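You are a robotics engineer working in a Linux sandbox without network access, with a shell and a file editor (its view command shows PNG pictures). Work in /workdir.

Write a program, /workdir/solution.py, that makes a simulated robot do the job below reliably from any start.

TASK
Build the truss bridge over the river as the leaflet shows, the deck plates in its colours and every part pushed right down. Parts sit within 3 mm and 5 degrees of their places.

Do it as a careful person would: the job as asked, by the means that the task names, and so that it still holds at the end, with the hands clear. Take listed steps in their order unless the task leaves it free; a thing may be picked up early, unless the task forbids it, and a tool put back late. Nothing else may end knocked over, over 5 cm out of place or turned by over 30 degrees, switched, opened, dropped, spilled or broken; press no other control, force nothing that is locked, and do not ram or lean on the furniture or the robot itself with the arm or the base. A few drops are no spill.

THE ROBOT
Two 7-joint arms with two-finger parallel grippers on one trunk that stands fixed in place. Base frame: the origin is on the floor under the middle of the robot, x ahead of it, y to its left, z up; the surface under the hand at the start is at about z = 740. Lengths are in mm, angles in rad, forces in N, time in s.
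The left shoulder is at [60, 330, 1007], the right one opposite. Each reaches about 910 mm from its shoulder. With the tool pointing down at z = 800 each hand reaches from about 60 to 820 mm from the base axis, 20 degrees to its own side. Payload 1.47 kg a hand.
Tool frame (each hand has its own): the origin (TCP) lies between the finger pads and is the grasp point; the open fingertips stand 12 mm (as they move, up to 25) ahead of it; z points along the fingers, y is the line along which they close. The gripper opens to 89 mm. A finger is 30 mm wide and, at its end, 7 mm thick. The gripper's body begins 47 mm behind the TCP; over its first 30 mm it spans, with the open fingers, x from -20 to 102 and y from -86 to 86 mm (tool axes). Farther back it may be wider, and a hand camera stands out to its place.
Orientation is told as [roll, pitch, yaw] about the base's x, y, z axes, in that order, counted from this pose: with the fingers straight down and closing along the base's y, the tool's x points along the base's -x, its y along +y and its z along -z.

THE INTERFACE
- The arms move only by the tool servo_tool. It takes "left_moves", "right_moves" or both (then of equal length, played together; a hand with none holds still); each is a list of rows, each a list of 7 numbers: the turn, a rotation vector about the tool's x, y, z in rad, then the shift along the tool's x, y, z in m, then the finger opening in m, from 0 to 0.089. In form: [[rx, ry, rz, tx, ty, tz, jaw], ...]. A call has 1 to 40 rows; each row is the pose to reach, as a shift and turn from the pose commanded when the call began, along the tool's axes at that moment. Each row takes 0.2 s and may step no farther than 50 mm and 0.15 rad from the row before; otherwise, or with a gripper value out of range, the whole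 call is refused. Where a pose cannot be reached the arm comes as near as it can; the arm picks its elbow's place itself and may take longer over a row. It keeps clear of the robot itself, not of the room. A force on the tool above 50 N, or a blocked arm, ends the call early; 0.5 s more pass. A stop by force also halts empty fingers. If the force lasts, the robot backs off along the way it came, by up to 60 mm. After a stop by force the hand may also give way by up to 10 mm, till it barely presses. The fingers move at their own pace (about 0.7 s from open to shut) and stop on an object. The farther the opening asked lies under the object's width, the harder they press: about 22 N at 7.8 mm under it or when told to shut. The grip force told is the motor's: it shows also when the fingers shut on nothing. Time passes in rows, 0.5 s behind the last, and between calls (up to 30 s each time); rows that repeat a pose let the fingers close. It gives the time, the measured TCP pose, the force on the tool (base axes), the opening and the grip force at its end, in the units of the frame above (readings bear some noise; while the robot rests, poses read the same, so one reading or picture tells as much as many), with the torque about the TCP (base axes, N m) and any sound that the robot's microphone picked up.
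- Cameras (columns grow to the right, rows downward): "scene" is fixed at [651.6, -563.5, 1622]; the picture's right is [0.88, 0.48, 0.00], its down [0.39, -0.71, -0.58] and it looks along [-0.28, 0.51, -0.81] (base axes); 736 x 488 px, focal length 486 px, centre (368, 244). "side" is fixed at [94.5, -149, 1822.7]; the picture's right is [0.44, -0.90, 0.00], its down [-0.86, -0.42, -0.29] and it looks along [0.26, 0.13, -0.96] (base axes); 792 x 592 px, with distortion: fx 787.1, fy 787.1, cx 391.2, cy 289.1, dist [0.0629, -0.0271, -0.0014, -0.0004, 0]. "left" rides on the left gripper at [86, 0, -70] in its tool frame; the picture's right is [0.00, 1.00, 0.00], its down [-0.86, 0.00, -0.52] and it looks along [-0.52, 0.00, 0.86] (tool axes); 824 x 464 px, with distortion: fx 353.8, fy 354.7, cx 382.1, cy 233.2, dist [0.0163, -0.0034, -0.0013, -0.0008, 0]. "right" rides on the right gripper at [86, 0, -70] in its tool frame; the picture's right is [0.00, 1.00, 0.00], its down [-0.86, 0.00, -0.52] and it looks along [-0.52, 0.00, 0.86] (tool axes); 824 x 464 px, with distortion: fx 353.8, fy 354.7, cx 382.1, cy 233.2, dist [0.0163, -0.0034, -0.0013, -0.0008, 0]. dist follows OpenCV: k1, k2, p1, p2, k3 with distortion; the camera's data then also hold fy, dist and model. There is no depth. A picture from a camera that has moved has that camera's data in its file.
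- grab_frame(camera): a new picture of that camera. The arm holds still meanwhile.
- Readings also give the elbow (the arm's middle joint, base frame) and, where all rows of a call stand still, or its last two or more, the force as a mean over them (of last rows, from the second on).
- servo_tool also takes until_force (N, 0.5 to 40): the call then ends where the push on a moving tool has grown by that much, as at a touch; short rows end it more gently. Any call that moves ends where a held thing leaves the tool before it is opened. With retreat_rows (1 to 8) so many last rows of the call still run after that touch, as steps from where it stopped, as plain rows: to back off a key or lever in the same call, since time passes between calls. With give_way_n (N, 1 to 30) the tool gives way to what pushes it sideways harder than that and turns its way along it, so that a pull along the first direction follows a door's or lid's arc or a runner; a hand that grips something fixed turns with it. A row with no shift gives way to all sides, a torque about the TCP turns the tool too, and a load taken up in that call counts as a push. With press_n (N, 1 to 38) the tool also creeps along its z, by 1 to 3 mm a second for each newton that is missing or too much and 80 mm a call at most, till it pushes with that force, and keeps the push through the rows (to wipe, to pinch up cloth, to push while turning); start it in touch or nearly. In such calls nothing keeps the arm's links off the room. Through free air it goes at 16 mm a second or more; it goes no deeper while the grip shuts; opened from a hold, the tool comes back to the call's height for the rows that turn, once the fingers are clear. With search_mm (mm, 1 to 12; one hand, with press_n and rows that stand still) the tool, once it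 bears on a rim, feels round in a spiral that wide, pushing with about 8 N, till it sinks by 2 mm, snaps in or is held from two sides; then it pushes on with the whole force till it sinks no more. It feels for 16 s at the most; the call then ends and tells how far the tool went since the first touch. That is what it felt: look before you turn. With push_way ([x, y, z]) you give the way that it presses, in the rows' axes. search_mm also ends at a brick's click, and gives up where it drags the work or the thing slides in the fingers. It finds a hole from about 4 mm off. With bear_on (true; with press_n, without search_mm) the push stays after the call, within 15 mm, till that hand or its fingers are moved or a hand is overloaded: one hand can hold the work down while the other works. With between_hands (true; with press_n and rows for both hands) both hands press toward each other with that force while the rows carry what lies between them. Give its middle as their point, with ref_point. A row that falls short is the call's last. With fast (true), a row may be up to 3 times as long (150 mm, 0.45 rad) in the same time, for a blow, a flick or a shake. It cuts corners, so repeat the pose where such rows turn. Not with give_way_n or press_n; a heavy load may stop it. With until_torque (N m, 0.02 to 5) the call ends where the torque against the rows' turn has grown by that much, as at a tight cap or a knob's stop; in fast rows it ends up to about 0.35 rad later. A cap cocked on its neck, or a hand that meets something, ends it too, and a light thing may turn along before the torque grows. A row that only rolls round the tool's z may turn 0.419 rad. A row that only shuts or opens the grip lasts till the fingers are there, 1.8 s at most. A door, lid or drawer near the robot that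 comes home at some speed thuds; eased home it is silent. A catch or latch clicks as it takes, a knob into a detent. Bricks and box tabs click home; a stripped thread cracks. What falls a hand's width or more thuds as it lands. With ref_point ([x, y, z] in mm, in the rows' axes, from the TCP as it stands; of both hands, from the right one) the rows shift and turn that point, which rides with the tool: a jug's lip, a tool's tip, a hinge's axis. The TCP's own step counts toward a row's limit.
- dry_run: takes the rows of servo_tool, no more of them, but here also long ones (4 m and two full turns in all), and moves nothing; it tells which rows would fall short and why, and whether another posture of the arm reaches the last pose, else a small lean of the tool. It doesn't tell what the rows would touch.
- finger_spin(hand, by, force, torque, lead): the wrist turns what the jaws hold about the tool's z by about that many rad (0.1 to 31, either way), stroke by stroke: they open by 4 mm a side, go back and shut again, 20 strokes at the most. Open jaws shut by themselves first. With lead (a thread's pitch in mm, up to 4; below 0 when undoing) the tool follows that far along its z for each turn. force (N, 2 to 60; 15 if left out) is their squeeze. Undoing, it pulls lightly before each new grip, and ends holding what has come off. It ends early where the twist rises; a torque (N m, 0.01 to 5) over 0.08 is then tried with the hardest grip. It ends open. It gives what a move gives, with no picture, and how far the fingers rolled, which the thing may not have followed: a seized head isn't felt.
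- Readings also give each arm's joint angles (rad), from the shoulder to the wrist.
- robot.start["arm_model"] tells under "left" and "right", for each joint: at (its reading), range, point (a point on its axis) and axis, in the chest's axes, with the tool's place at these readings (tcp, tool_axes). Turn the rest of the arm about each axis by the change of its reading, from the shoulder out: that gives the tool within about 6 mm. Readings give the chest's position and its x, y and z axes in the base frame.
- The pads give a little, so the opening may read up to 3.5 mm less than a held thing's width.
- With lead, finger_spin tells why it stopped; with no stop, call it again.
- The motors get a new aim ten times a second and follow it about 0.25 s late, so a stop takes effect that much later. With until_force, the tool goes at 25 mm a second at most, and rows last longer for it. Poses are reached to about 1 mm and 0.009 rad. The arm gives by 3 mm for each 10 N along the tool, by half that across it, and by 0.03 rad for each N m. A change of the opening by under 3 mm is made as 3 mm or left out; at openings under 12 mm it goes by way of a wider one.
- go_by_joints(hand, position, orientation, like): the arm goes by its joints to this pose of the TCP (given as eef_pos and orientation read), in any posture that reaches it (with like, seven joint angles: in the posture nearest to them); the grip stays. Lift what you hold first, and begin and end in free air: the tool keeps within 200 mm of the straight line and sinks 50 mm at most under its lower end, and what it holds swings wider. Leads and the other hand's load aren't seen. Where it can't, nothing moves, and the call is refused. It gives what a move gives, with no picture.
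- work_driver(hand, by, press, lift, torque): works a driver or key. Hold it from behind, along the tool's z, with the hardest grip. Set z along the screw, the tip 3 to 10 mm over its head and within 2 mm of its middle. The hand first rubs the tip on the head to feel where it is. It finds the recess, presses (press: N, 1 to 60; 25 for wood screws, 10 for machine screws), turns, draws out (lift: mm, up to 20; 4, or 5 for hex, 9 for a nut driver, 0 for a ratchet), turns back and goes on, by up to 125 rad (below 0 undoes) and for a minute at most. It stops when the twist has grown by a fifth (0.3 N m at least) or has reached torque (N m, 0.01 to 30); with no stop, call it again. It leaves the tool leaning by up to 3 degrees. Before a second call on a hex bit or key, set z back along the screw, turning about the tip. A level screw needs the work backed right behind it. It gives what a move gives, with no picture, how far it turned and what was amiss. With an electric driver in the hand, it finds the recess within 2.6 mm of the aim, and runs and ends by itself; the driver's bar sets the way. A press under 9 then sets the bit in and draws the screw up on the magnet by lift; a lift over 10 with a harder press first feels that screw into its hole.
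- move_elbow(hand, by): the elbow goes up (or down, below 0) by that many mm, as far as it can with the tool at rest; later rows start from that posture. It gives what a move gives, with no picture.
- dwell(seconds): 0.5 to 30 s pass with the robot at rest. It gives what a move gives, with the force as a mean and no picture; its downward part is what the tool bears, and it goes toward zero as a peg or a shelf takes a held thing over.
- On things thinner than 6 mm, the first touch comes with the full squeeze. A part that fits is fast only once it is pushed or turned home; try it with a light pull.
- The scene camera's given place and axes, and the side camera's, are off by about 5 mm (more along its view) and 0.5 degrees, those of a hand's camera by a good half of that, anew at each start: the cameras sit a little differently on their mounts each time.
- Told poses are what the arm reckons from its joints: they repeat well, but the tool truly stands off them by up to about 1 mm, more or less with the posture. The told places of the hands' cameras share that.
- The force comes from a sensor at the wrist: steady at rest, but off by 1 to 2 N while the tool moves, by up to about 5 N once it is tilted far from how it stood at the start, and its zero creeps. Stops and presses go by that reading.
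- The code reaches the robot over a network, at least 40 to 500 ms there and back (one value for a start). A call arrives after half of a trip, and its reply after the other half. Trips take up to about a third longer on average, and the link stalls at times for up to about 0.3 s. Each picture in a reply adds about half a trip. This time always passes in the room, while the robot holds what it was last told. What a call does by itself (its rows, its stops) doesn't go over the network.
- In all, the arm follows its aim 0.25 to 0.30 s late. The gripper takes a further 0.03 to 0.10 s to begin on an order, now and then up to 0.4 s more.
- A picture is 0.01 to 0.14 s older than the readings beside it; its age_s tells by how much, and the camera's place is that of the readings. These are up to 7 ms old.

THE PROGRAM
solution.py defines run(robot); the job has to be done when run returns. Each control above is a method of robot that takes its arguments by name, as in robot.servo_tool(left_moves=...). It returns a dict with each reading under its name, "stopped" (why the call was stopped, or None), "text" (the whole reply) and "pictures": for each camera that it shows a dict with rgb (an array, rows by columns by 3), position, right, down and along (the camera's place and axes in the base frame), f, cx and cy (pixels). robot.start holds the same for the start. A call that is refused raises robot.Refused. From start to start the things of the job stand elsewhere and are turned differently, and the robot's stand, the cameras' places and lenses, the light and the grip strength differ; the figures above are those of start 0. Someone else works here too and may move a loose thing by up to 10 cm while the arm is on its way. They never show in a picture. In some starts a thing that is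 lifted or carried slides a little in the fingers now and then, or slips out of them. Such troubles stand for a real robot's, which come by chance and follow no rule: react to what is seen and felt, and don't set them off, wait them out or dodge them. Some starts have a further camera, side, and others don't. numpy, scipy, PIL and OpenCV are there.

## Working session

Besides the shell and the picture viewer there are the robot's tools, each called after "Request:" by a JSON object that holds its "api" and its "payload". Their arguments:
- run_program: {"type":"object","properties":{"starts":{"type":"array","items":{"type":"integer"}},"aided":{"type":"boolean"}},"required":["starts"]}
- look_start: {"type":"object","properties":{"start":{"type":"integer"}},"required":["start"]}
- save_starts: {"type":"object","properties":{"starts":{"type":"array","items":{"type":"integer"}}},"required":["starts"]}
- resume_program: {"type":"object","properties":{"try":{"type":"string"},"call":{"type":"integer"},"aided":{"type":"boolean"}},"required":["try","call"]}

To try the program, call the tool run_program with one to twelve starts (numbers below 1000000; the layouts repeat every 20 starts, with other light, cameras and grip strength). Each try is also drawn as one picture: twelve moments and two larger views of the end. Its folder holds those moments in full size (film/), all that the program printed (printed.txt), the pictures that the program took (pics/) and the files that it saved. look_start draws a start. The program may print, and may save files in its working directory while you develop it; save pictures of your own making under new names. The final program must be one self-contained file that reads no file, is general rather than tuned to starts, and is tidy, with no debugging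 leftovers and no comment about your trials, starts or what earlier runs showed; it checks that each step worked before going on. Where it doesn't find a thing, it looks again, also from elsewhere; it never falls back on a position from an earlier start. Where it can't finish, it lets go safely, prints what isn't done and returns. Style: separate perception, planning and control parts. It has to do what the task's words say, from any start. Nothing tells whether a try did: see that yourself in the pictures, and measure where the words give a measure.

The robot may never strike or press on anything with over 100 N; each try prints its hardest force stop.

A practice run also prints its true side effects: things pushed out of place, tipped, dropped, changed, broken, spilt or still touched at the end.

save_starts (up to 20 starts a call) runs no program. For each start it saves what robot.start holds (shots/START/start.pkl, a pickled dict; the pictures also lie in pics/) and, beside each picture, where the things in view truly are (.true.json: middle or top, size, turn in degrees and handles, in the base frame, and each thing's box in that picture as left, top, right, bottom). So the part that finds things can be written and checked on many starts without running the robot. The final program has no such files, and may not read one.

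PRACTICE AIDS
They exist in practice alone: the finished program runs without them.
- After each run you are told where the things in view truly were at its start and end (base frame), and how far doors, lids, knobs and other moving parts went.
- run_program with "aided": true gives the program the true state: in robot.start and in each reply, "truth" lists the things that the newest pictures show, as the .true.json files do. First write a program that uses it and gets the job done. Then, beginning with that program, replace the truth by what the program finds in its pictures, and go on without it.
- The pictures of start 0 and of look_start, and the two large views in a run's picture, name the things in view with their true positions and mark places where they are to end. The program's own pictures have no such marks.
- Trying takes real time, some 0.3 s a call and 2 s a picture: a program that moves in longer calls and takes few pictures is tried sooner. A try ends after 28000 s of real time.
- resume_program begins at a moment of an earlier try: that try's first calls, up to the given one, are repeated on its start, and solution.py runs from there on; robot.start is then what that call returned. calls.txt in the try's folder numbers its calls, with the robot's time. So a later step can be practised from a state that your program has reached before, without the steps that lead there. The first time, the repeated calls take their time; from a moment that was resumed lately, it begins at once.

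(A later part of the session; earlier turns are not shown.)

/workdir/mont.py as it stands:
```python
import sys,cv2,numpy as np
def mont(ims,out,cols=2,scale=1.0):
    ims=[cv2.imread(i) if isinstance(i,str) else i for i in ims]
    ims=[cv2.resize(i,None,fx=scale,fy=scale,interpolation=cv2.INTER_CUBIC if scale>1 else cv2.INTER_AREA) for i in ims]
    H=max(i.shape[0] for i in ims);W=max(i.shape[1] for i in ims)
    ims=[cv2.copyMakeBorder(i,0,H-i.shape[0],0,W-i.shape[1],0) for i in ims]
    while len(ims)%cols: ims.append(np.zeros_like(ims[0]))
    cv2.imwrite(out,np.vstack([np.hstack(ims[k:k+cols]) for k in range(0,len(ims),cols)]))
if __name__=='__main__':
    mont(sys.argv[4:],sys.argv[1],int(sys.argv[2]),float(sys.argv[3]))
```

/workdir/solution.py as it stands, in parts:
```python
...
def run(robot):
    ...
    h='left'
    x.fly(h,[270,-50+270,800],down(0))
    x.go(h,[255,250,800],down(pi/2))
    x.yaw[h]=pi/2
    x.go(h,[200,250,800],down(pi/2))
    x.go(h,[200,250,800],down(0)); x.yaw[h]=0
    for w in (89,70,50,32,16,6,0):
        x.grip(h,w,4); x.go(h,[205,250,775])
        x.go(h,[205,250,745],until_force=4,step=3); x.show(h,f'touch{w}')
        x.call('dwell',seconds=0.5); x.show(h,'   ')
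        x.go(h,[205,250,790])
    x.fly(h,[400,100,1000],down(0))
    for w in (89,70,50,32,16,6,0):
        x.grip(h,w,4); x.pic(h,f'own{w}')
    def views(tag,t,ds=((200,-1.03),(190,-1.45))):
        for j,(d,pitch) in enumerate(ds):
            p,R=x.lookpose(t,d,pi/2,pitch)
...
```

Request:
{"api": "run_program", "payload": {"starts": [0]}}

```text
start 0: the program ran to its end; ended at 370 s after 268 calls; force stops 1, the hardest at 50 N; side effects: none; picture: runs/004_start0/film.png
truly, at the start (base frame, mm): bridge pier middle [470.0, 295.0, 782.0], turned -90.0 degrees; bridge pier middle [476.0, -255.0, 780.0], turned -132.0 degrees; pegged girder middle [269.0, 60.0, 760.0], turned -90.0 degrees; deck plate middle [312.0, -389.0, 745.0], turned 70.0 degrees; deck plate middle [313.0, 414.0, 756.0], turned 69.0 degrees; deck plate middle [409.0, 382.0, 756.0], turned 38.0 degrees; deck plate middle [565.0, -327.0, 751.0], turned 166.0 degrees; deck plate middle [371.0, -172.0, 756.0], turned 104.0 degrees; deck plate middle [628.0, 334.0, 745.0], turned 116.0 degrees; side truss middle [473.0, 60.0, 798.0], turned -90.0 degrees; side truss middle [523.0, 60.0, 798.0], turned -90.0 degrees; notched tie middle [341.0, 265.0, 759.0], turned 101.0 degrees; notched tie middle [320.0, 327.0, 759.0], turned -90.0 degrees; notched tie middle [559.0, -241.0, 748.0], turned 2.0 degrees; river base middle [370.0, 60.0, 758.0], turned -90.0 degrees; bridge project board middle [395.0, 60.0, 752.0], turned -90.0 degrees
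truly, at the end (base frame, mm): bridge pier middle [470.0, 295.0, 782.0], turned -90.0 degrees; bridge pier middle [476.0, -255.0, 780.0], turned -132.0 degrees; pegged girder middle [309.0, 79.0, 773.0], turned -115.0 degrees; deck plate middle [312.0, -389.0, 745.0], turned 70.0 degrees; deck plate middle [313.0, 414.0, 756.0], turned 69.0 degrees; deck plate middle [408.0, 381.0, 756.0], turned 38.0 degrees; deck plate middle [565.0, -327.0, 751.0], turned 166.0 degrees; deck plate middle [371.0, -172.0, 756.0], turned 104.0 degrees; deck plate middle [628.0, 334.0, 745.0], turned 116.0 degrees; side truss middle [473.0, 60.0, 798.0], turned -90.0 degrees; side truss middle [523.0, 60.0, 798.0], turned -90.0 degrees; notched tie middle [341.0, 265.0, 759.0], turned 101.0 degrees; notched tie middle [319.0, 326.0, 759.0], turned -90.0 degrees; notched tie middle [559.0, -241.0, 748.0], turned 2.0 degrees; bridge project board middle [395.0, 60.0, 752.0], turned -90.0 degrees; river base middle [369.0, 59.0, 758.0], turned -90.0 degrees
.007] F [-0.1, -0.2, 1.2] T [0.03, 0.0, 0.0] op 12.0 22.5 stop stopped in row 8 (left hand): the force on the tool changed by as much as was asked; the commanded pose now lies on the row's line, as far along as the tool got
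plate grip t 280.3 p [410.0, 381.5, 774.5] o [-0.002, 0.0, 0.662] F [-0.5, -0.3, 0.5] T [0.05, -0.07, 0.01] op 50.4 22.0 stop None
plate lift t 281.6 p [408.8, 382.3, 804.9] o [-0.002, 0.0, 0.662] F [-0.1, -0.3, -0.1] T [0.06, 0.0, -0.01] op 50.4 21.7 stop None
plate0 t 288.7 p [374.8, -176.6, 1010.9] o [0.016, -0.239, 1.538] F [-0.3, 0.0, 0.4] T [0.0, -0.05, -0.02] op 88.8 0.0 stop None
plate0 t 289.9 p [373.7, -175.0, 1010.9] o [0.014, -0.253, 1.529] F [-0.2, 0.0, 0.1] T [0.01, -0.03, -0.01] op 88.8 0.1 stop None
plate down t 299.5 p [408.7, 382.3, 774.6] o [0.004, -0.004, 0.667] F [-0.6, -0.2, 1.1] T [0.08, -0.01, 0.0] op 50.4 22.1 stop stopped in row 8 (left hand): the force on the tool changed by as much as was asked; the commanded pose now lies on the row's line, as far along as the tool got
girder grip t 314.5 p [270.1, 57.6, 778.7] o [0.002, -0.004, 1.581] F [-1.0, 1.4, 10.3] T [-0.06, -0.22, -0.01] op 45.9 21.8 stop None
girder lift t 315.9 p [267.5, 61.9, 801.6] o [0.004, -0.005, 1.578] F [-0.4, -0.4, -0.5] T [0.05, -0.04, 0.0] op 45.9 21.9 stop None
girder0 t 323.4 p [372.4, -176.1, 1012.0] o [0.017, -0.258, 1.527] F [-0.3, 0.2, 0.2] T [-0.02, -0.05, -0.02] op 88.8 0.0 stop None
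girder0 t 324.6 p [371.4, -174.3, 1012.1] o [0.016, -0.272, 1.52] F [-0.3, 0.1, 0.0] T [0.01, -0.05, -0.01] op 88.8 0.0 stop None
girder down t 333.4 p [269.3, 59.0, 798.6] o [0.009, -0.023, 1.574] F [-3.3, -0.5, 5.5] T [0.1, 0.03, 0.03] op 0.0 16.1 stop stopped in row 2 (left hand): the force on the tool changed by as much as was asked; the commanded pose now lies on the row's line, as far along as the tool got
truss grip t 347.1 p [473.7, 61.0, 845.0] o [-0.003, -0.007, 1.571] F [-0.8, -0.1, 0.2] T [0.04, -0.02, 0.02] op 5.7 20.5 stop None
truss lift t 348.8 p [473.2, 59.4, 875.0] o [0.0, -0.005, 1.569] F [-0.6, -0.6, 0.1] T [0.09, -0.06, 0.0] op 5.7 20.9 stop None
truss0 t 356.2 p [371.3, -173.7, 1012.9] o [0.017, -0.29, 1.52] F [-0.4, 0.4, 0.2] T [-0.05, -0.07, -0.02] op 88.8 0.0 stop None
truss0 t 357.4 p [370.1, -171.6, 1012.8] o [0.023, -0.299, 1.51] F [-0.3, 0.1, 0.5] T [-0.02, -0.04, -0.02] op 88.8 0.0 stop None
truss down t 367.0 p [472.5, 60.1, 844.8] o [-0.002, -0.004, 1.573] F [-0.9, -1.0, 2.9] T [0.29, -0.07, 0.03] op 5.7 20.9 stop None
```

```bash
cd /workdir; cut -c1-175 runs/004_start0/printed.txt | sed -n '17,62p' | sed 's/T \[[^]]*\]//'
```

```text
touch89 t 100.7 p [204.0, 248.6, 791.0] o [0.005, -0.004, 1.569] F [-0.1, -0.1, -0.2]  op 88.8 0.1 stop None
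    t 101.8 p [204.0, 248.6, 791.1] o [0.005, -0.004, 1.569] F [-0.1, 0.0, -0.2]  op 88.8 0.1 stop None
touch70 t 106.5 p [204.9, 249.1, 791.2] o [0.005, -0.004, 1.569] F [-0.3, 0.0, -0.2]  op 69.9 0.1 stop None
    t 107.7 p [204.9, 249.1, 791.2] o [0.005, -0.004, 1.569] F [-0.2, -0.2, -0.2]  op 69.9 0.1 stop None
touch50 t 112.3 p [204.9, 249.1, 791.2] o [0.005, -0.004, 1.569] F [-0.3, 0.0, -0.2]  op 50.1 0.1 stop None
    t 113.5 p [204.9, 249.1, 791.2] o [0.005, -0.004, 1.569] F [-0.4, 0.0, 0.0]  op 50.1 0.0 stop None
touch32 t 118.2 p [204.9, 249.1, 791.2] o [0.005, -0.004, 1.569] F [-0.2, 0.0, 0.0]  op 32.1 0.1 stop None
    t 119.3 p [204.9, 249.1, 791.2] o [0.005, -0.004, 1.569] F [-0.1, 0.0, 0.0]  op 32.1 0.1 stop None
touch16 t 124.0 p [204.9, 249.1, 791.2] o [0.005, -0.004, 1.569] F [-0.3, 0.1, 0.1]  op 15.9 0.0 stop None
    t 125.2 p [204.9, 249.1, 791.2] o [0.005, -0.004, 1.569] F [0.0, 0.0, -0.1]  op 15.9 0.0 stop None
touch6 t 129.8 p [204.9, 249.1, 791.2] o [0.005, -0.004, 1.569] F [-0.2, -0.1, 0.0]  op 5.7 0.0 stop None
    t 131.0 p [204.9, 249.1, 791.2] o [0.005, -0.004, 1.569] F [-0.2, -0.1, 0.0]  op 5.7 0.0 stop None
touch0 t 135.7 p [204.9, 249.1, 791.2] o [0.005, -0.004, 1.569] F [0.1, -0.1, 0.1]  op 0.0 17.3 stop None
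    t 136.9 p [204.9, 249.1, 791.2] o [0.005, -0.004, 1.569] F [-0.2, -0.1, 0.1]  op 0.0 18.2 stop None
gside t 166.0 p [396.7, -189.3, 1011.6] o [0.004, -0.115, 1.545] F [-0.1, 0.2, 0.1]  op 88.8 0.0 stop None
gfront89 t 179.3 p [394.8, -179.5, 1016.7] o [0.004, -0.164, 1.544] F [-0.3, 0.0, 0.3]  op 88.8 0.0 stop None
gfront50 t 182.4 p [393.9, -171.3, 1023.4] o [0.004, -0.218, 1.545] F [-0.4, 0.1, 0.1]  op 88.8 0.2 stop None
gfront32 t 185.3 p [393.2, -161.5, 1029.0] o [0.012, -0.267, 1.534] F [-0.5, -0.1, 0.1]  op 88.8 0.0 stop None
gfront12 t 188.4 p [392.8, -156.7, 1031.9] o [0.01, -0.3, 1.533] F [-0.2, 0.3, -0.1]  op 88.8 0.0 stop None
pier grip t 207.8 p [470.6, 294.9, 806.6] o [-0.002, 0.0, 0.002] F [-0.3, -0.1, 0.5]  op 32.1 22.2 stop None
pier lift t 209.1 p [469.5, 294.5, 835.6] o [-0.002, 0.002, 0.002] F [-0.4, -0.2, -1.1]  op 32.1 22.2 stop None
pier0 t 215.4 p [348.8, -298.8, 1001.9] o [-0.001, 0.0, 1.566] F [-0.3, 0.1, 0.5]  op 88.8 0.1 stop None
pier0 t 216.6 p [349.2, -294.6, 1003.5] o [-0.004, -0.014, 1.564] F [-0.3, 0.1, 0.3]  op 88.8 0.1 stop None
pier1 t 223.8 p [378.4, -185.6, 1005.6] o [0.005, -0.163, 1.555] F [0.1, 0.2, 0.3]  op 88.8 0.2 stop None
pier1 t 225.0 p [377.8, -183.4, 1006.0] o [0.002, -0.173, 1.557] F [0.0, 0.1, 0.4]  op 88.8 0.1 stop None
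pier down t 235.1 p [470.4, 295.0, 806.7] o [0.002, 0.0, -0.002] F [-0.3, -0.1, 0.2]  op 32.1 22.1 stop stopped in row 8 (left hand): the force on the tool
tie grip t 248.3 p [320.5, 327.4, 778.0] o [0.004, 0.007, 0.007] F [-0.4, -0.3, 0.1]  op 12.0 22.4 stop None
tie lift t 249.8 p [320.3, 327.3, 807.6] o [0.004, 0.007, 0.007] F [-0.3, -0.4, 0.3]  op 12.0 22.4 stop None
tie0 t 256.5 p [376.2, -179.1, 1010.1] o [0.016, -0.218, 1.546] F [-0.1, 0.2, 0.3]  op 88.8 0.0 stop None
tie0 t 257.7 p [375.4, -176.1, 1009.9] o [0.012, -0.232, 1.538] F [-0.1, 0.3, 0.1]  op 88.8 0.0 stop None
tie down t 266.8 p [319.5, 326.6, 778.1] o [-0.003, 0.0, 0.007] F [-0.1, -0.2, 1.2]  op 12.0 22.5 stop stopped in row 8 (left hand): the force on the tool ch
plate grip t 280.3 p [410.0, 381.5, 774.5] o [-0.002, 0.0, 0.662] F [-0.5, -0.3, 0.5]  op 50.4 22.0 stop None
plate lift t 281.6 p [408.8, 382.3, 804.9] o [-0.002, 0.0, 0.662] F [-0.1, -0.3, -0.1]  op 50.4 21.7 stop None
plate0 t 288.7 p [374.8, -176.6, 1010.9] o [0.016, -0.239, 1.538] F [-0.3, 0.0, 0.4]  op 88.8 0.0 stop None
plate0 t 289.9 p [373.7, -175.0, 1010.9] o [0.014, -0.253, 1.529] F [-0.2, 0.0, 0.1]  op 88.8 0.1 stop None
plate down t 299.5 p [408.7, 382.3, 774.6] o [0.004, -0.004, 0.667] F [-0.6, -0.2, 1.1]  op 50.4 22.1 stop stopped in row 8 (left hand): the force on the t
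girder grip t 314.5 p [270.1, 57.6, 778.7] o [0.002, -0.004, 1.581] F [-1.0, 1.4, 10.3]  op 45.9 21.8 stop None
girder lift t 315.9 p [267.5, 61.9, 801.6] o [0.004, -0.005, 1.578] F [-0.4, -0.4, -0.5]  op 45.9 21.9 stop None
girder0 t 323.4 p [372.4, -176.1, 1012.0] o [0.017, -0.258, 1.527] F [-0.3, 0.2, 0.2]  op 88.8 0.0 stop None
girder0 t 324.6 p [371.4, -174.3, 1012.1] o [0.016, -0.272, 1.52] F [-0.3, 0.1, 0.0]  op 88.8 0.0 stop None
girder down t 333.4 p [269.3, 59.0, 798.6] o [0.009, -0.023, 1.574] F [-3.3, -0.5, 5.5]  op 0.0 16.1 stop stopped in row 2 (left hand): the force on the too
truss grip t 347.1 p [473.7, 61.0, 845.0] o [-0.003, -0.007, 1.571] F [-0.8, -0.1, 0.2]  op 5.7 20.5 stop None
truss lift t 348.8 p [473.2, 59.4, 875.0] o [0.0, -0.005, 1.569] F [-0.6, -0.6, 0.1]  op 5.7 20.9 stop None
truss0 t 356.2 p [371.3, -173.7, 1012.9] o [0.017, -0.29, 1.52] F [-0.4, 0.4, 0.2]  op 88.8 0.0 stop None
truss0 t 357.4 p [370.1, -171.6, 1012.8] o [0.023, -0.299, 1.51] F [-0.3, 0.1, 0.5]  op 88.8 0.0 stop None
truss down t 367.0 p [472.5, 60.1, 844.8] o [-0.002, -0.004, 1.573] F [-0.9, -1.0, 2.9]  op 5.7 20.9 stop None
```

View /workdir/runs/004_start0/film.png

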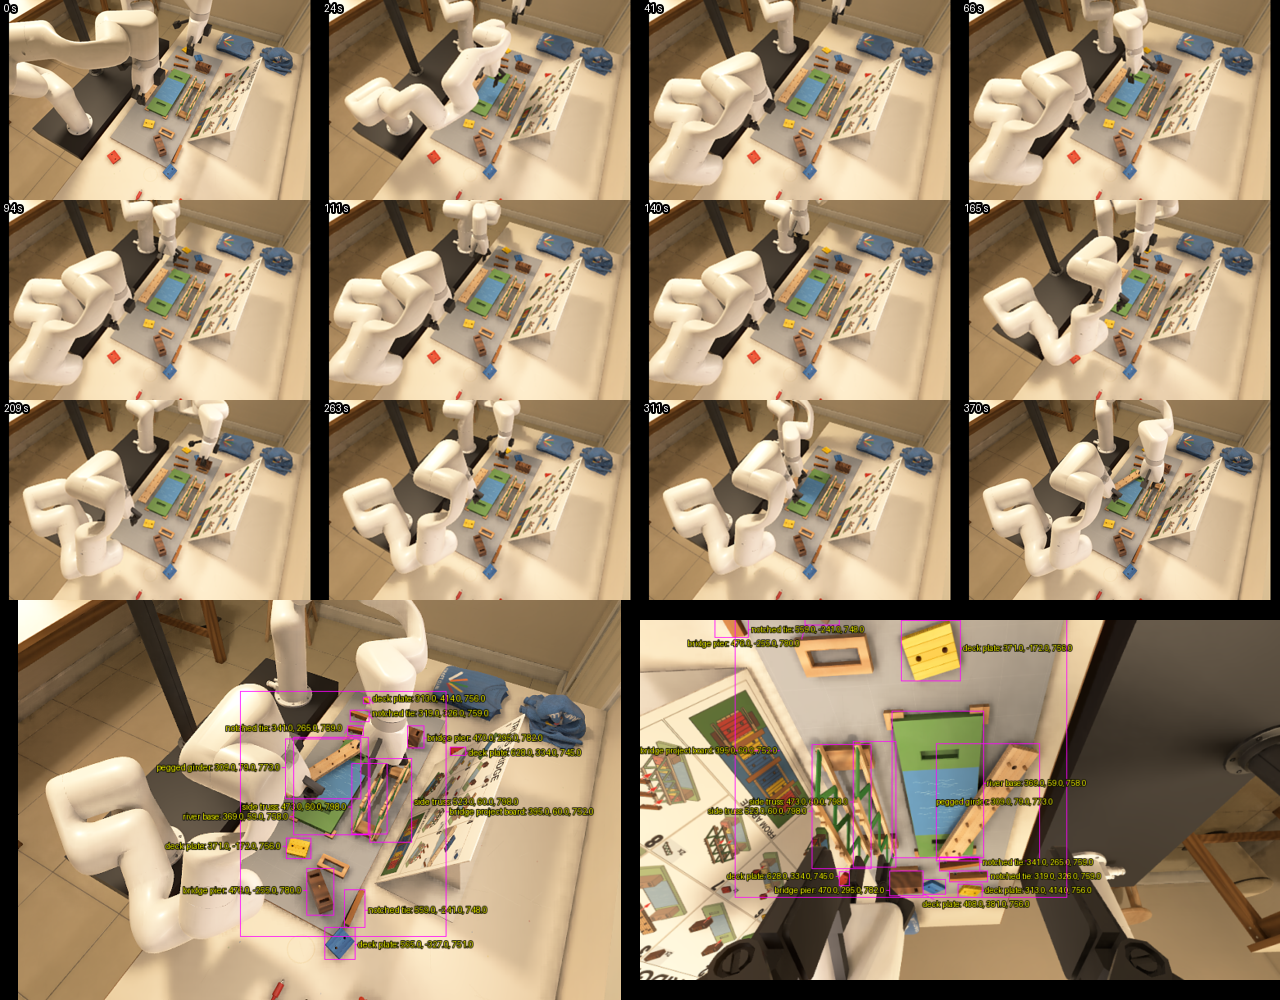

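```bash
cd /workdir; cat > t.py <<'E'
import pickle,cv2,numpy as np,re
from mont import mont
L=pickle.load(open('runs/004_start0/log.pkl','rb'))
P={(t,c):p for t,c,p,r,tr in L}
g=lambda t,c='left':P[t,c]['rgb'][...,::-1]
mont([g('pier_held'),g('tie_held'),g('plate_held'),g('girder_pre'),g('girder_held'),g('girder0_0','right'),g('truss_pre'),g('truss_held')],'v/a.png',2,0.9)
for t,c,p,r,tr in L:
    if t in('gside_0','gfront12_0','pier0_0','truss0_1','cal5','cal7','own89'): print(t,c,r['right_joint angles'],r['left_joint angles'],r['stopped'])
E
python3 t.py; sed -n 1,16p runs/004_start0/printed.txt | cut -c1-90
```

```text
cal5 right [3.058, -1.649, -1.124, 1.838, -1.491, 2.307, -3.056] [0.653, -0.845, -0.712, 2.447, -0.517, 1.424, -2.925] None
cal7 right [3.058, -1.649, -1.126, 1.848, -1.487, 2.306, -3.061] [0.653, -0.845, -0.712, 2.447, -0.517, 1.424, -2.925] None
cal5 left [1.986, -1.737, -0.724, 2.354, -1.016, 2.274, -1.819] [0.878, -0.103, -0.169, 2.37, -0.117, 0.798, 0.78] None
cal7 left [1.984, -1.737, -0.724, 2.354, -1.016, 2.274, -1.82] [0.71, -0.183, -0.068, 2.442, -0.016, 0.885, 2.229] None
own89 left [1.984, -1.735, -0.724, 2.354, -1.016, 2.272, -1.82] [2.48, -1.445, -0.986, 2.063, -1.157, 2.004, -1.611] None
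gside_0 right [2.782, -2.018, -0.415, 2.143, -1.361, 2.644, -3.056] [2.48, -1.445, -0.986, 2.063, -1.157, 2.002, -1.609] None
gfront12_0 right [2.744, -2.026, -0.424, 2.169, -1.347, 2.449, -3.06] [1.927, -0.595, -1.1, 2.145, -0.536, 1.33, 2.616] None
pier0_0 right [2.461, -2.018, -0.429, 2.288, -1.059, 2.697, -3.065] [2.339, -1.192, -1.025, 2.08, -0.956, 1.819, -1.677] None
truss0_1 right [2.519, -2.025, -0.564, 2.288, -1.241, 2.307, -3.053] [1.99, -0.731, -1.04, 2.136, -0.614, 1.457, -1.972] None
cal0 t 7.5 p [342.3, 60.1, 952.1] o [0.004, 0.206, 0.002] F [0.5, 0.0, -0.2] T [0.01, 0.08
cal1 t 11.1 p [347.5, 159.9, 875.4] o [-0.002, -0.004, 0.0] F [0.1, 0.0, 0.0] T [0.02, 0.0
cal2 t 16.3 p [347.3, -39.8, 873.8] o [-0.004, 0.004, 0.0] F [-0.2, 0.1, -0.1] T [-0.02, -
cal3 t 22.1 p [368.9, 21.7, 900.3] o [0.004, -0.002, 1.575] F [0.2, -0.1, -0.2] T [0.03, 0
cal4 t 24.6 p [369.8, 5.7, 895.1] o [-0.002, 0.304, 1.569] F [0.3, 0.0, 0.2] T [0.01, 0.06
cal5 t 27.8 p [370.0, 10.0, 900.5] o [0.012, 0.288, 1.685] F [0.2, -0.1, 0.2] T [0.02, 0.0
cal6 t 29.9 p [368.7, 10.4, 900.4] o [0.012, 0.288, 1.693] F [0.2, -0.1, 0.0] T [0.02, 0.0
cal7 t 32.0 p [366.4, 10.4, 900.4] o [0.013, 0.288, 1.702] F [0.1, 0.0, 0.1] T [0.0, 0.02,
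cal0 t 46.4 p [342.7, 60.8, 952.4] o [-0.002, 0.201, 0.002] F [-0.5, 0.0, -0.1] T [-0.03, 
cal1 t 49.1 p [347.5, 160.3, 874.6] o [0.007, 0.004, 0.0] F [-0.1, 0.0, -0.4] T [0.01, -0.
cal2 t 53.3 p [347.9, -39.6, 874.7] o [0.002, 0.0, -0.002] F [-0.2, 0.2, -0.3] T [-0.02, -
cal3 t 58.9 p [370.5, 21.3, 900.7] o [-0.002, -0.004, 1.569] F [-0.4, -0.3, 0.0] T [0.04, 
cal4 t 61.4 p [369.9, 6.2, 895.3] o [0.0, 0.295, 1.572] F [0.1, -0.2, 0.6] T [0.03, 0.04, 
cal5 t 67.0 p [394.2, 59.8, 902.9] o [0.0, 0.103, 3.135] F [-0.5, -0.3, -0.1] T [0.07, -0.
cal6 t 69.5 p [398.0, 140.0, 883.0] o [-0.002, -0.005, -3.14] F [-0.5, -0.1, -0.2] T [0.02
cal7 t 75.1 p [370.6, 98.2, 900.0] o [-0.002, 0.002, -1.565] F [-0.2, -0.1, -0.1] T [0.02,
```

View /workdir/v/a.png

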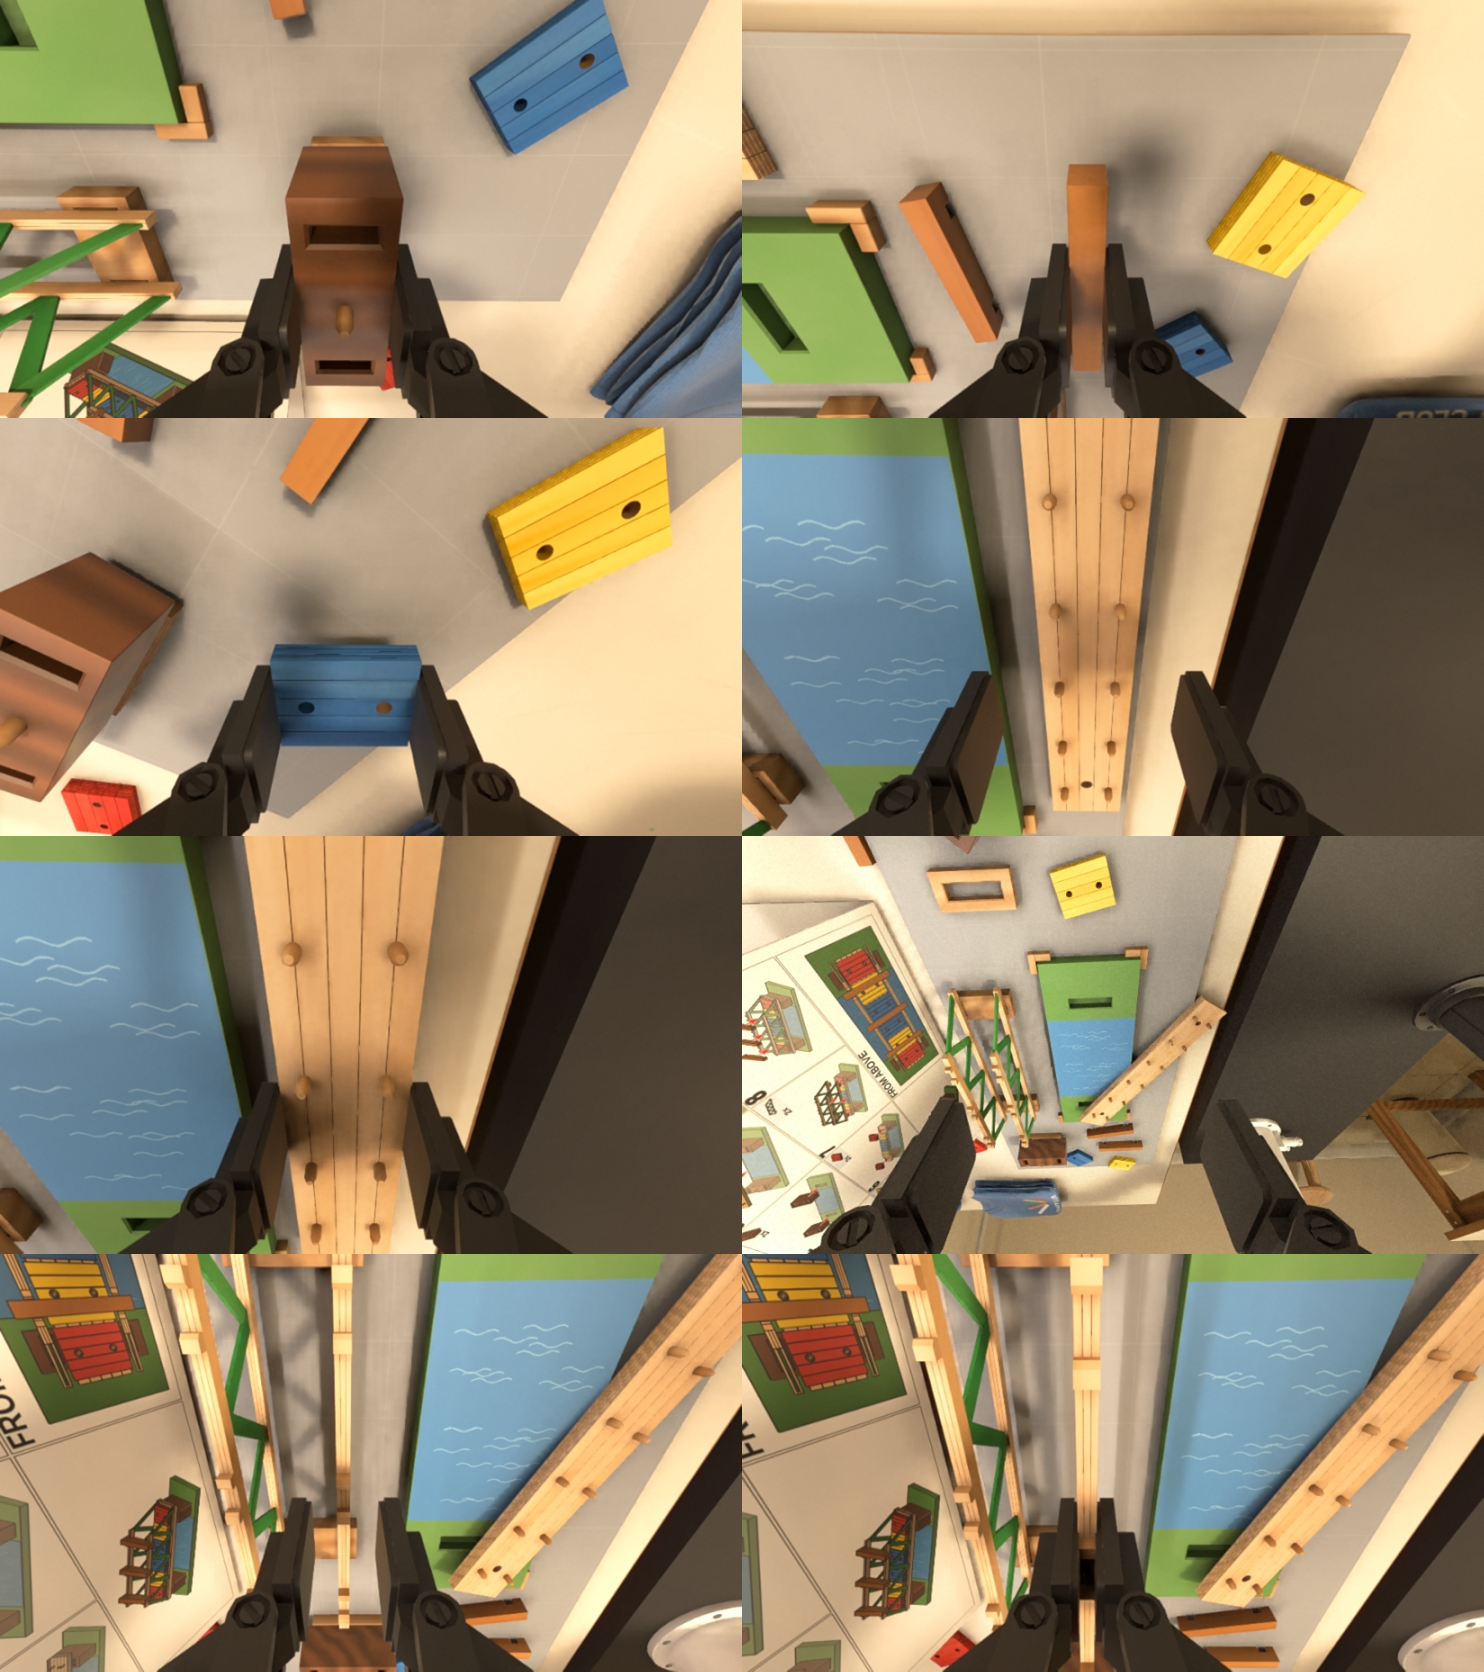

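```bash
cd /workdir; cat > dev/a_geom.py <<'E'
import itertools
import re

import cv2
import numpy as np
from scipy.spatial.transform import Rotation

HANDS = ("left", "right")
EX, EY, EZ = np.eye(3)
FINGERS_DOWN = np.diag([-1.0, 1.0, -1.0])


# ----------------------------------------------------------------------------
# Geometry. A pose is a 4 x 4 matrix; lengths are in mm.
# ----------------------------------------------------------------------------

def rot(vector):
    return cv2.Rodrigues(np.asarray(vector, float))[0]


def rotvec(matrix):
    return Rotation.from_matrix(matrix).as_rotvec()


def pose(position=(0, 0, 0), axes=None):
    result = np.eye(4)
    result[:3, 3] = position
    if axes is not None:
        result[:3, :3] = axes
    return result


def inverse(frame):
    return pose(-frame[:3, :3].T @ frame[:3, 3], frame[:3, :3].T)


def apply(frame, points):
    return np.asarray(points, float) @ frame[:3, :3].T + frame[:3, 3]


def shifted(frame, shift):
    return pose(frame[:3, 3] + shift, frame[:3, :3])


def nudged(frame, twist):
    """The frame after a shift (twist[:3]) and a turn (twist[3:]) in its own axes."""
    return frame @ pose(twist[:3], rot(twist[3:]))


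def gap(first, second):
    """Distance and angle between two poses."""
    between = inverse(first) @ second
    return np.linalg.norm(between[:3, 3]), np.linalg.norm(rotvec(between[:3, :3]))


def unit(vectors):
    vectors = np.asarray(vectors, float)
    return vectors / np.maximum(np.linalg.norm(vectors, axis=-1, keepdims=True), 1e-12)


def wrap(angle):
    return (angle + np.pi) % (2 * np.pi) - np.pi


def align(start, end):
    """The smallest rotation that takes one direction to another."""
    axis = np.cross(start, end)
    return rot(unit(axis) * np.arctan2(np.linalg.norm(axis), np.dot(start, end)))


def tool_axes(yaw, pitch=0.0, roll=0.0):
    return rot(EZ * yaw) @ rot(EY * pitch) @ rot(EX * roll) @ FINGERS_DOWN


def yaw_and_lean(axes):
    """Splits tool axes into a yaw and a lean (a level rotation vector) applied after it."""
    lean = align(-EZ, axes[:, 2])
    level = lean.T @ axes @ FINGERS_DOWN
    return np.arctan2(level[1, 0], level[0, 0]), rotvec(lean)
E
cat > dev/c_kin.py <<'E'


# ----------------------------------------------------------------------------
# Planning: the arms' kinematics
# ----------------------------------------------------------------------------

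class Chain:
    """Kinematics of one arm, with the elbow kept high."""

    def __init__(self, model, chest):
        self.zero = np.array(model["at"])
        self.limits = np.array(model["range"])
        self.points = apply(chest, model["point"])
        self.axes = unit(model["axis"]) @ chest[:3, :3].T
        axes = Rotation.from_matrix(np.array(model["tool_axes"]).T).as_matrix()
        self.tool = chest @ pose(model["tcp"], axes)
        self.shoulder = self.points[0]
        self.side = np.sign(self.shoulder[1])

    def forward(self, joints):
        """The tool's pose, with a point on each joint's axis and the axes."""
        frame, points, axes = np.eye(4), [], []
        for point, axis, angle in zip(self.points, self.axes, joints - self.zero):
            points.append(apply(frame, point))
            axes.append(frame[:3, :3] @ axis)
            turn = rot(axis * angle)
            frame = frame @ pose(point - turn @ point, turn)
        return frame @ self.tool, np.array(points), np.array(axes)

    def bearing(self, position):
        return np.arctan2(position[1] - self.shoulder[1], position[0] - self.shoulder[0])

    def wrist_turn(self, tool):
        """The tool's yaw counted from the middle of the wrist's range."""
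        return wrap(yaw_and_lean(tool[:3, :3])[0] - self.bearing(tool[:3, 3]) - np.pi)

    def between(self, start, end, shares):
        """Poses on the straight way between two, turning as the wrist's range allows."""
        turns = self.wrist_turn(start), self.wrist_turn(end)
        leans = yaw_and_lean(start[:3, :3])[1], yaw_and_lean(end[:3, :3])[1]
        poses = []
        for share in shares:
            position = start[:3, 3] * (1 - share) + end[:3, 3] * share
            yaw = turns[0] * (1 - share) + turns[1] * share + self.bearing(position) + np.pi
            lean = leans[0] * (1 - share) + leans[1] * share
            poses.append(pose(position, rot(lean) @ tool_axes(yaw)))
        return poses
E
cat > dev/d_ctl.py <<'E'


class Arm:
    STRIDE = 40.0
    TURN = 0.14

    def __init__(self, robot, hand, readings):
        self.robot, self.hand, self.readings = robot, hand, readings
        chest = pose(readings["chest position"], np.array(readings["chest axes"]).T)
        self.chain = Chain(robot.start["arm_model"][hand], chest)
        self.aim = self.pose
        self.jaw = min(self.opening + 0.2, 89.0)
        self.text = ""

    @property
    def pose(self):
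        roll, pitch, yaw = self.readings[self.hand + "_orientation"]
        return pose(self.readings[self.hand + "_eef_pos"], tool_axes(yaw, pitch, roll))

    @property
    def opening(self):
        return self.readings[self.hand + "_opening"]

    @property
    def force(self):
        return np.array(self.readings[self.hand + "_wrist_force"])

    @property
    def joints(self):
        return np.array(self.readings[self.hand + "_joint angles"])

    def rows(self, poses):
        back = inverse(self.aim)
        steps = [back @ p for p in poses]
        return [[*rotvec(s[:3, :3]), *(s[:3, 3] / 1000), self.jaw / 1000] for s in steps]

    def play(self, poses, **options):
        reply = self.robot.servo_tool(**{self.hand + "_moves": self.rows(poses)}, **options)
        self.readings.update(reply)
        self.text = reply["text"]
        self.aim = poses[-1]
        distance, angle = gap(self.aim, self.pose)
        if reply["stopped"] or distance > 4 or angle > 0.03:
            self.aim = self.pose
            return False
        return True

    def way(self, start, end, stride):
        count = max(1, int(np.ceil(gap(start, end)[0] / stride)))
        while True:
            poses = self.chain.between(start, end, np.linspace(0, 1, count + 1))
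            if all(gap(a, b)[1] <= self.TURN for a, b in zip(poses, poses[1:])):
                return poses[1:]
            count += 1 + count // 8

    def move(self, *goals, stride=STRIDE, **options):
        poses = [self.aim]
        for goal in goals:
            poses += self.way(poses[-1], goal, stride)
        poses = poses[1:]
        while poses:
            turned = np.cumsum([gap(a, b)[1] for a, b in zip([self.aim] + poses, poses[:40])])
            count = int(np.sum(turned < 3.0))
            if not self.play(poses[:count], **options):
                return False
            poses = poses[count:]
        return True

    def grip(self, jaw, rows=1):
        self.jaw = float(np.clip(jaw, 0, 89))
        return self.play([self.aim] * rows)
E
cat > dev/xlib2.py <<'E'

import pickle
class Dev:
    def __init__(s,robot):
        s.r=robot; s.rd=dict(robot.start); s.arm={h:Arm(robot,h,s.rd) for h in HANDS}; s.log=[]
    def pic(s,c,tag=''):
        r=s.r.grab_frame(camera=c)
        s.log.append((tag,c,r['pictures'][c],{k:v for k,v in s.rd.items() if k not in('pictures','text','arm_model','truth')},r.get('truth'))); return r
    def show(s,h,tag=''):
        l=s.rd; print(tag,'t',l['t'],'p',l[h+'_eef_pos'],'o',l[h+'_orientation'],'F',l[h+'_wrist_force'],'op',l[h+'_opening'],l[h+'_finger_force'],'q',np.round(l[h+'_joint angles'],2),'stop',l['stopped'])
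    def save(s,n='log.pkl'): pickle.dump(s.log,open(n,'wb'))
    def look(s,target,dist,yaw,pitch,roll=0):
        R=tool_axes(yaw,pitch,roll); a=R@np.array([-0.517,0,0.856])
        return pose(np.array(target)-a*dist-R@np.array([86,0,-70.]),R)
    def fly(s,h,T,z=900,**k):
        a=s.arm[h]; g=[]
        z=max(z,min(a.aim[2,3],T[2,3]))
        if a.aim[2,3]<z-2: g.append(shifted(a.aim,[0,0,z-a.aim[2,3]]))
        if T[2,3]<z-2: g.append(shifted(T,[0,0,z-T[2,3]]))
        return a.move(*g,T,**k)
    def extra(s,h):
        return [l for l in s.arm[h].text.split('\n') if not re.match(r'(left_|right_|chest|t:|truth)',l)]
E
cat > dev/e3.py <<'E'
def run(robot):
    x=Dev(robot); pi=np.pi
    np.set_printoptions(precision=2,suppress=True,linewidth=200)
    h='right'; a=x.arm[h]
    def err(T):
        e=inverse(T)@a.pose; return np.r_[e[:3,3],rotvec(e[:3,:3])*1000]
    T=pose([300,-260,800],tool_axes(-pi/2))
    x.fly(h,T); x.show(h); print(x.extra(h))
    for k in range(3):
        T=pose([300+10*k,-260,800+5*k],tool_axes(-pi/2+0.1*k)); a.move(T); print('arrive',err(T))
        for i in range(4):
            a.play([a.aim@inverse(a.pose)@T]); print('  corr',err(T))
    T=pose([300,-260,830],tool_axes(-pi/2)); a.move(T); print('arrive',err(T))
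    for i in range(8):
        T=shifted(T,[0,0,-4]); a.move(T); print('  down',err(T))
    for w in (89,70,50,32,12,0):
        a.grip(w); a.move(pose([300,-260,785],tool_axes(-pi/2)))
        a.move(pose([300,-260,750],tool_axes(-pi/2)),stride=2,until_force=4); x.show(h,f'touch{w}')
        a.move(pose([300,-260,785],tool_axes(-pi/2)))
    print(x.extra(h))
    a.grip(89)
    x.fly(h,pose([400,-260,900],tool_axes(-pi/2)))
    for p,yaw,pitch in (([233,-244,770],-pi/2,0),([233,-244,770],-pi,0),([233,-244,770],0,0),([210,-300,762],-pi/2,0),([210,-300,762],-pi,0),([190,-330,762],-pi,0),([806,-300,762],-pi/2,0),([850,-300,762],-pi/2,0),([400,-300,800],-pi/2,0.9),([400,-300,800],-pi/2,-0.9),([450,300,800],0,0)):
        T=pose(p,tool_axes(yaw,pitch)); U=shifted(T,[0,0,120])
        r=robot.dry_run(right_moves=a.rows(a.chain.between(a.aim,U,np.linspace(0,1,5)[1:])+[T])); print(p,round(yaw,2),pitch,{k:v for k,v in r.items() if k not in('pictures','truth','text')} if p[0]==850 else '',repr(r['text']))
    for p,yaw in (([400,-50,900],0),([300,-500,900],-3),([600,-300,900],-5),([250,-300,900],-1),([400,100,900],-1.5),([400,-260,900],-1.5)):
        if p[1]>0: x.fly('left',pose([400,400,1000],tool_axes(1.5)))
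        x.fly(h,pose(p,tool_axes(yaw))); x.show(h); print('   fk',gap(a.chain.forward(a.joints)[0],a.pose),a.chain.wrist_turn(a.pose))
    x.save()
E
cat dev/a_geom.py dev/c_kin.py dev/d_ctl.py dev/xlib2.py dev/e3.py > solution.py
```

```text
(no output)
```

Request:
{"api": "run_program", "payload": {"starts": [4], "aided": true}}

```text
start 4: the program ran to its end; ended at 84 s after 71 calls; force stops 0; side effects: none; picture: runs/005_start4/film.png
truly, at the start (base frame, mm): bridge pier middle [318.0, 288.0, 780.0], turned 81.0 degrees; bridge pier middle [539.0, -244.0, 781.0], turned -95.0 degrees; pegged girder middle [269.0, 10.0, 760.0], turned -90.0 degrees; deck plate middle [339.0, -237.0, 756.0], turned -65.0 degrees; deck plate middle [305.0, 345.0, 756.0], turned -90.0 degrees; deck plate middle [412.0, 386.0, 756.0], turned -75.0 degrees; deck plate middle [382.0, -431.0, 745.0], turned 37.0 degrees; deck plate middle [283.0, -349.0, 756.0], turned -4.0 degrees; deck plate middle [532.0, 387.0, 756.0], turned -132.0 degrees; side truss middle [473.0, 10.0, 798.0], turned -90.0 degrees; side truss middle [523.0, 10.0, 798.0], turned -90.0 degrees; notched tie middle [320.0, 228.0, 759.0], turned -90.0 degrees; notched tie middle [323.0, 191.0, 759.0], turned 91.0 degrees; notched tie middle [244.0, -293.0, 759.0], turned 83.0 degrees; river base middle [370.0, 10.0, 758.0], turned -90.0 degrees; bridge project board middle [395.0, 10.0, 752.0], turned -90.0 degrees
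truly, at the end (base frame, mm): bridge pier middle [318.0, 288.0, 780.0], turned 81.0 degrees; bridge pier middle [539.0, -244.0, 781.0], turned -95.0 degrees; pegged girder middle [269.0, 10.0, 760.0], turned -90.0 degrees; deck plate middle [339.0, -237.0, 756.0], turned -65.0 degrees; deck plate middle [305.0, 345.0, 756.0], turned -90.0 degrees; deck plate middle [412.0, 386.0, 756.0], turned -75.0 degrees; deck plate middle [382.0, -431.0, 745.0], turned 37.0 degrees; deck plate middle [283.0, -349.0, 756.0], turned -4.0 degrees; deck plate middle [532.0, 387.0, 756.0], turned -132.0 degrees; side truss middle [473.0, 10.0, 798.0], turned -90.0 degrees; side truss middle [523.0, 10.0, 798.0], turned -90.0 degrees; notched tie middle [320.0, 228.0, 759.0], turned -90.0 degrees; notched tie middle [323.0, 191.0, 759.0], turned 91.0 degrees; notched tie middle [244.0, -293.0, 759.0], turned 83.0 degrees; river base middle [370.0, 10.0, 758.0], turned -90.0 degrees; bridge project board middle [395.0, 10.0, 752.0], turned -90.0 degrees
is at the shoulder); short by 87.0 mm and 0.0 rad; another posture of the arm reaches the last pose)'
[806, -300, 762] -1.57 0  'right hand would fall short: row 4, 5 (row 4: the arm is stretched; short by 34.0 mm and 0.0 rad; no clear posture reaches the last pose from here; it does with the tool turned by [0.367, -0.367, 0.0] rad about the base axes)'
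[850, -300, 762] -1.57 0 {'stopped': None, 'right hand would fall short': 'row 4, 5 (row 4: the arm is stretched; short by 79.0 mm and 0.017 rad; no clear posture reaches the last pose from here)'} 'right hand would fall short: row 4, 5 (row 4: the arm is stretched; short by 79.0 mm and 0.017 rad; no clear posture reaches the last pose from here)'
[400, -300, 800] -1.57 0.9  'every row is in reach'
[400, -300, 800] -1.57 -0.9  'every row is in reach'
[450, 300, 800] 0 0  'right hand would fall short: row 3, 4, 5 (row 3: the arm would meet the other arm; short by 104.0 mm and 0.244 rad; no clear posture reaches the last pose from here; it does with the tool turned by [0.524, 0.0, 0.0] rad about the base axes)'
 t 57.1 p [398.6, -49.1, 899.2] o [-0.005, 0.002, 0.002] F [-0.1, -0.1, -0.2] op 88.8 0.1 q [ 0.94 -0.01 -0.24  2.26 -0.01  0.9  -2.44] stop None
   fk (np.float64(0.2877778600754914), np.float64(0.0004901826811526812)) 2.4512461466533697
 t 63.4 p [300.2, -499.8, 900.4] o [0.0, -0.004, -2.999] F [-0.2, -0.3, -0.1] op 88.8 0.1 q [-0.19 -0.58 -0.42  2.73 -0.27  0.98 -0.53] stop None
   fk (np.float64(0.6688528483361215), np.float64(0.0008098016558642984)) 0.7582193110709898
 t 67.8 p [599.5, -298.7, 899.3] o [0.003, 0.0, 1.286] F [0.2, -0.1, -0.8] op 88.8 0.1 q [ 0.05  0.3   0.01  1.86 -0.    0.99  1.92] stop None
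   fk (np.float64(0.36720930841431054), np.float64(0.002610033469583716)) -1.913359636396142
 t 75.1 p [249.9, -299.5, 900.1] o [-0.003, -0.003, -0.997] F [-0.1, 0.0, -0.2] op 88.8 0.1 q [ 0.42 -1.09 -0.26  2.99 -0.24  1.24 -1.76] stop None
   fk (np.float64(0.422496614494429), np.float64(0.0014219180046551763)) 1.9858507406913573
 t 81.0 p [398.8, 101.2, 899.2] o [-0.007, -0.007, -1.499] F [0.0, 0.3, 0.0] op 88.8 0.0 q [ 0.81  0.33  0.11  1.81 -0.04  1.01 -0.71] stop None
   fk (np.float64(0.8416701421379404), np.float64(0.002194130065711356)) 0.7378537434924066
 t 83.5 p [399.1, -259.5, 899.7] o [0.0, 0.0, -1.499] F [0.1, -0.3, -0.1] op 88.8 0.1 q [ 0.45 -0.34 -0.24  2.58 -0.1   0.9  -1.35] stop None
   fk (np.float64(0.643628309354365), np.float64(0.0010334689347197728)) 1.4378921667662645
```

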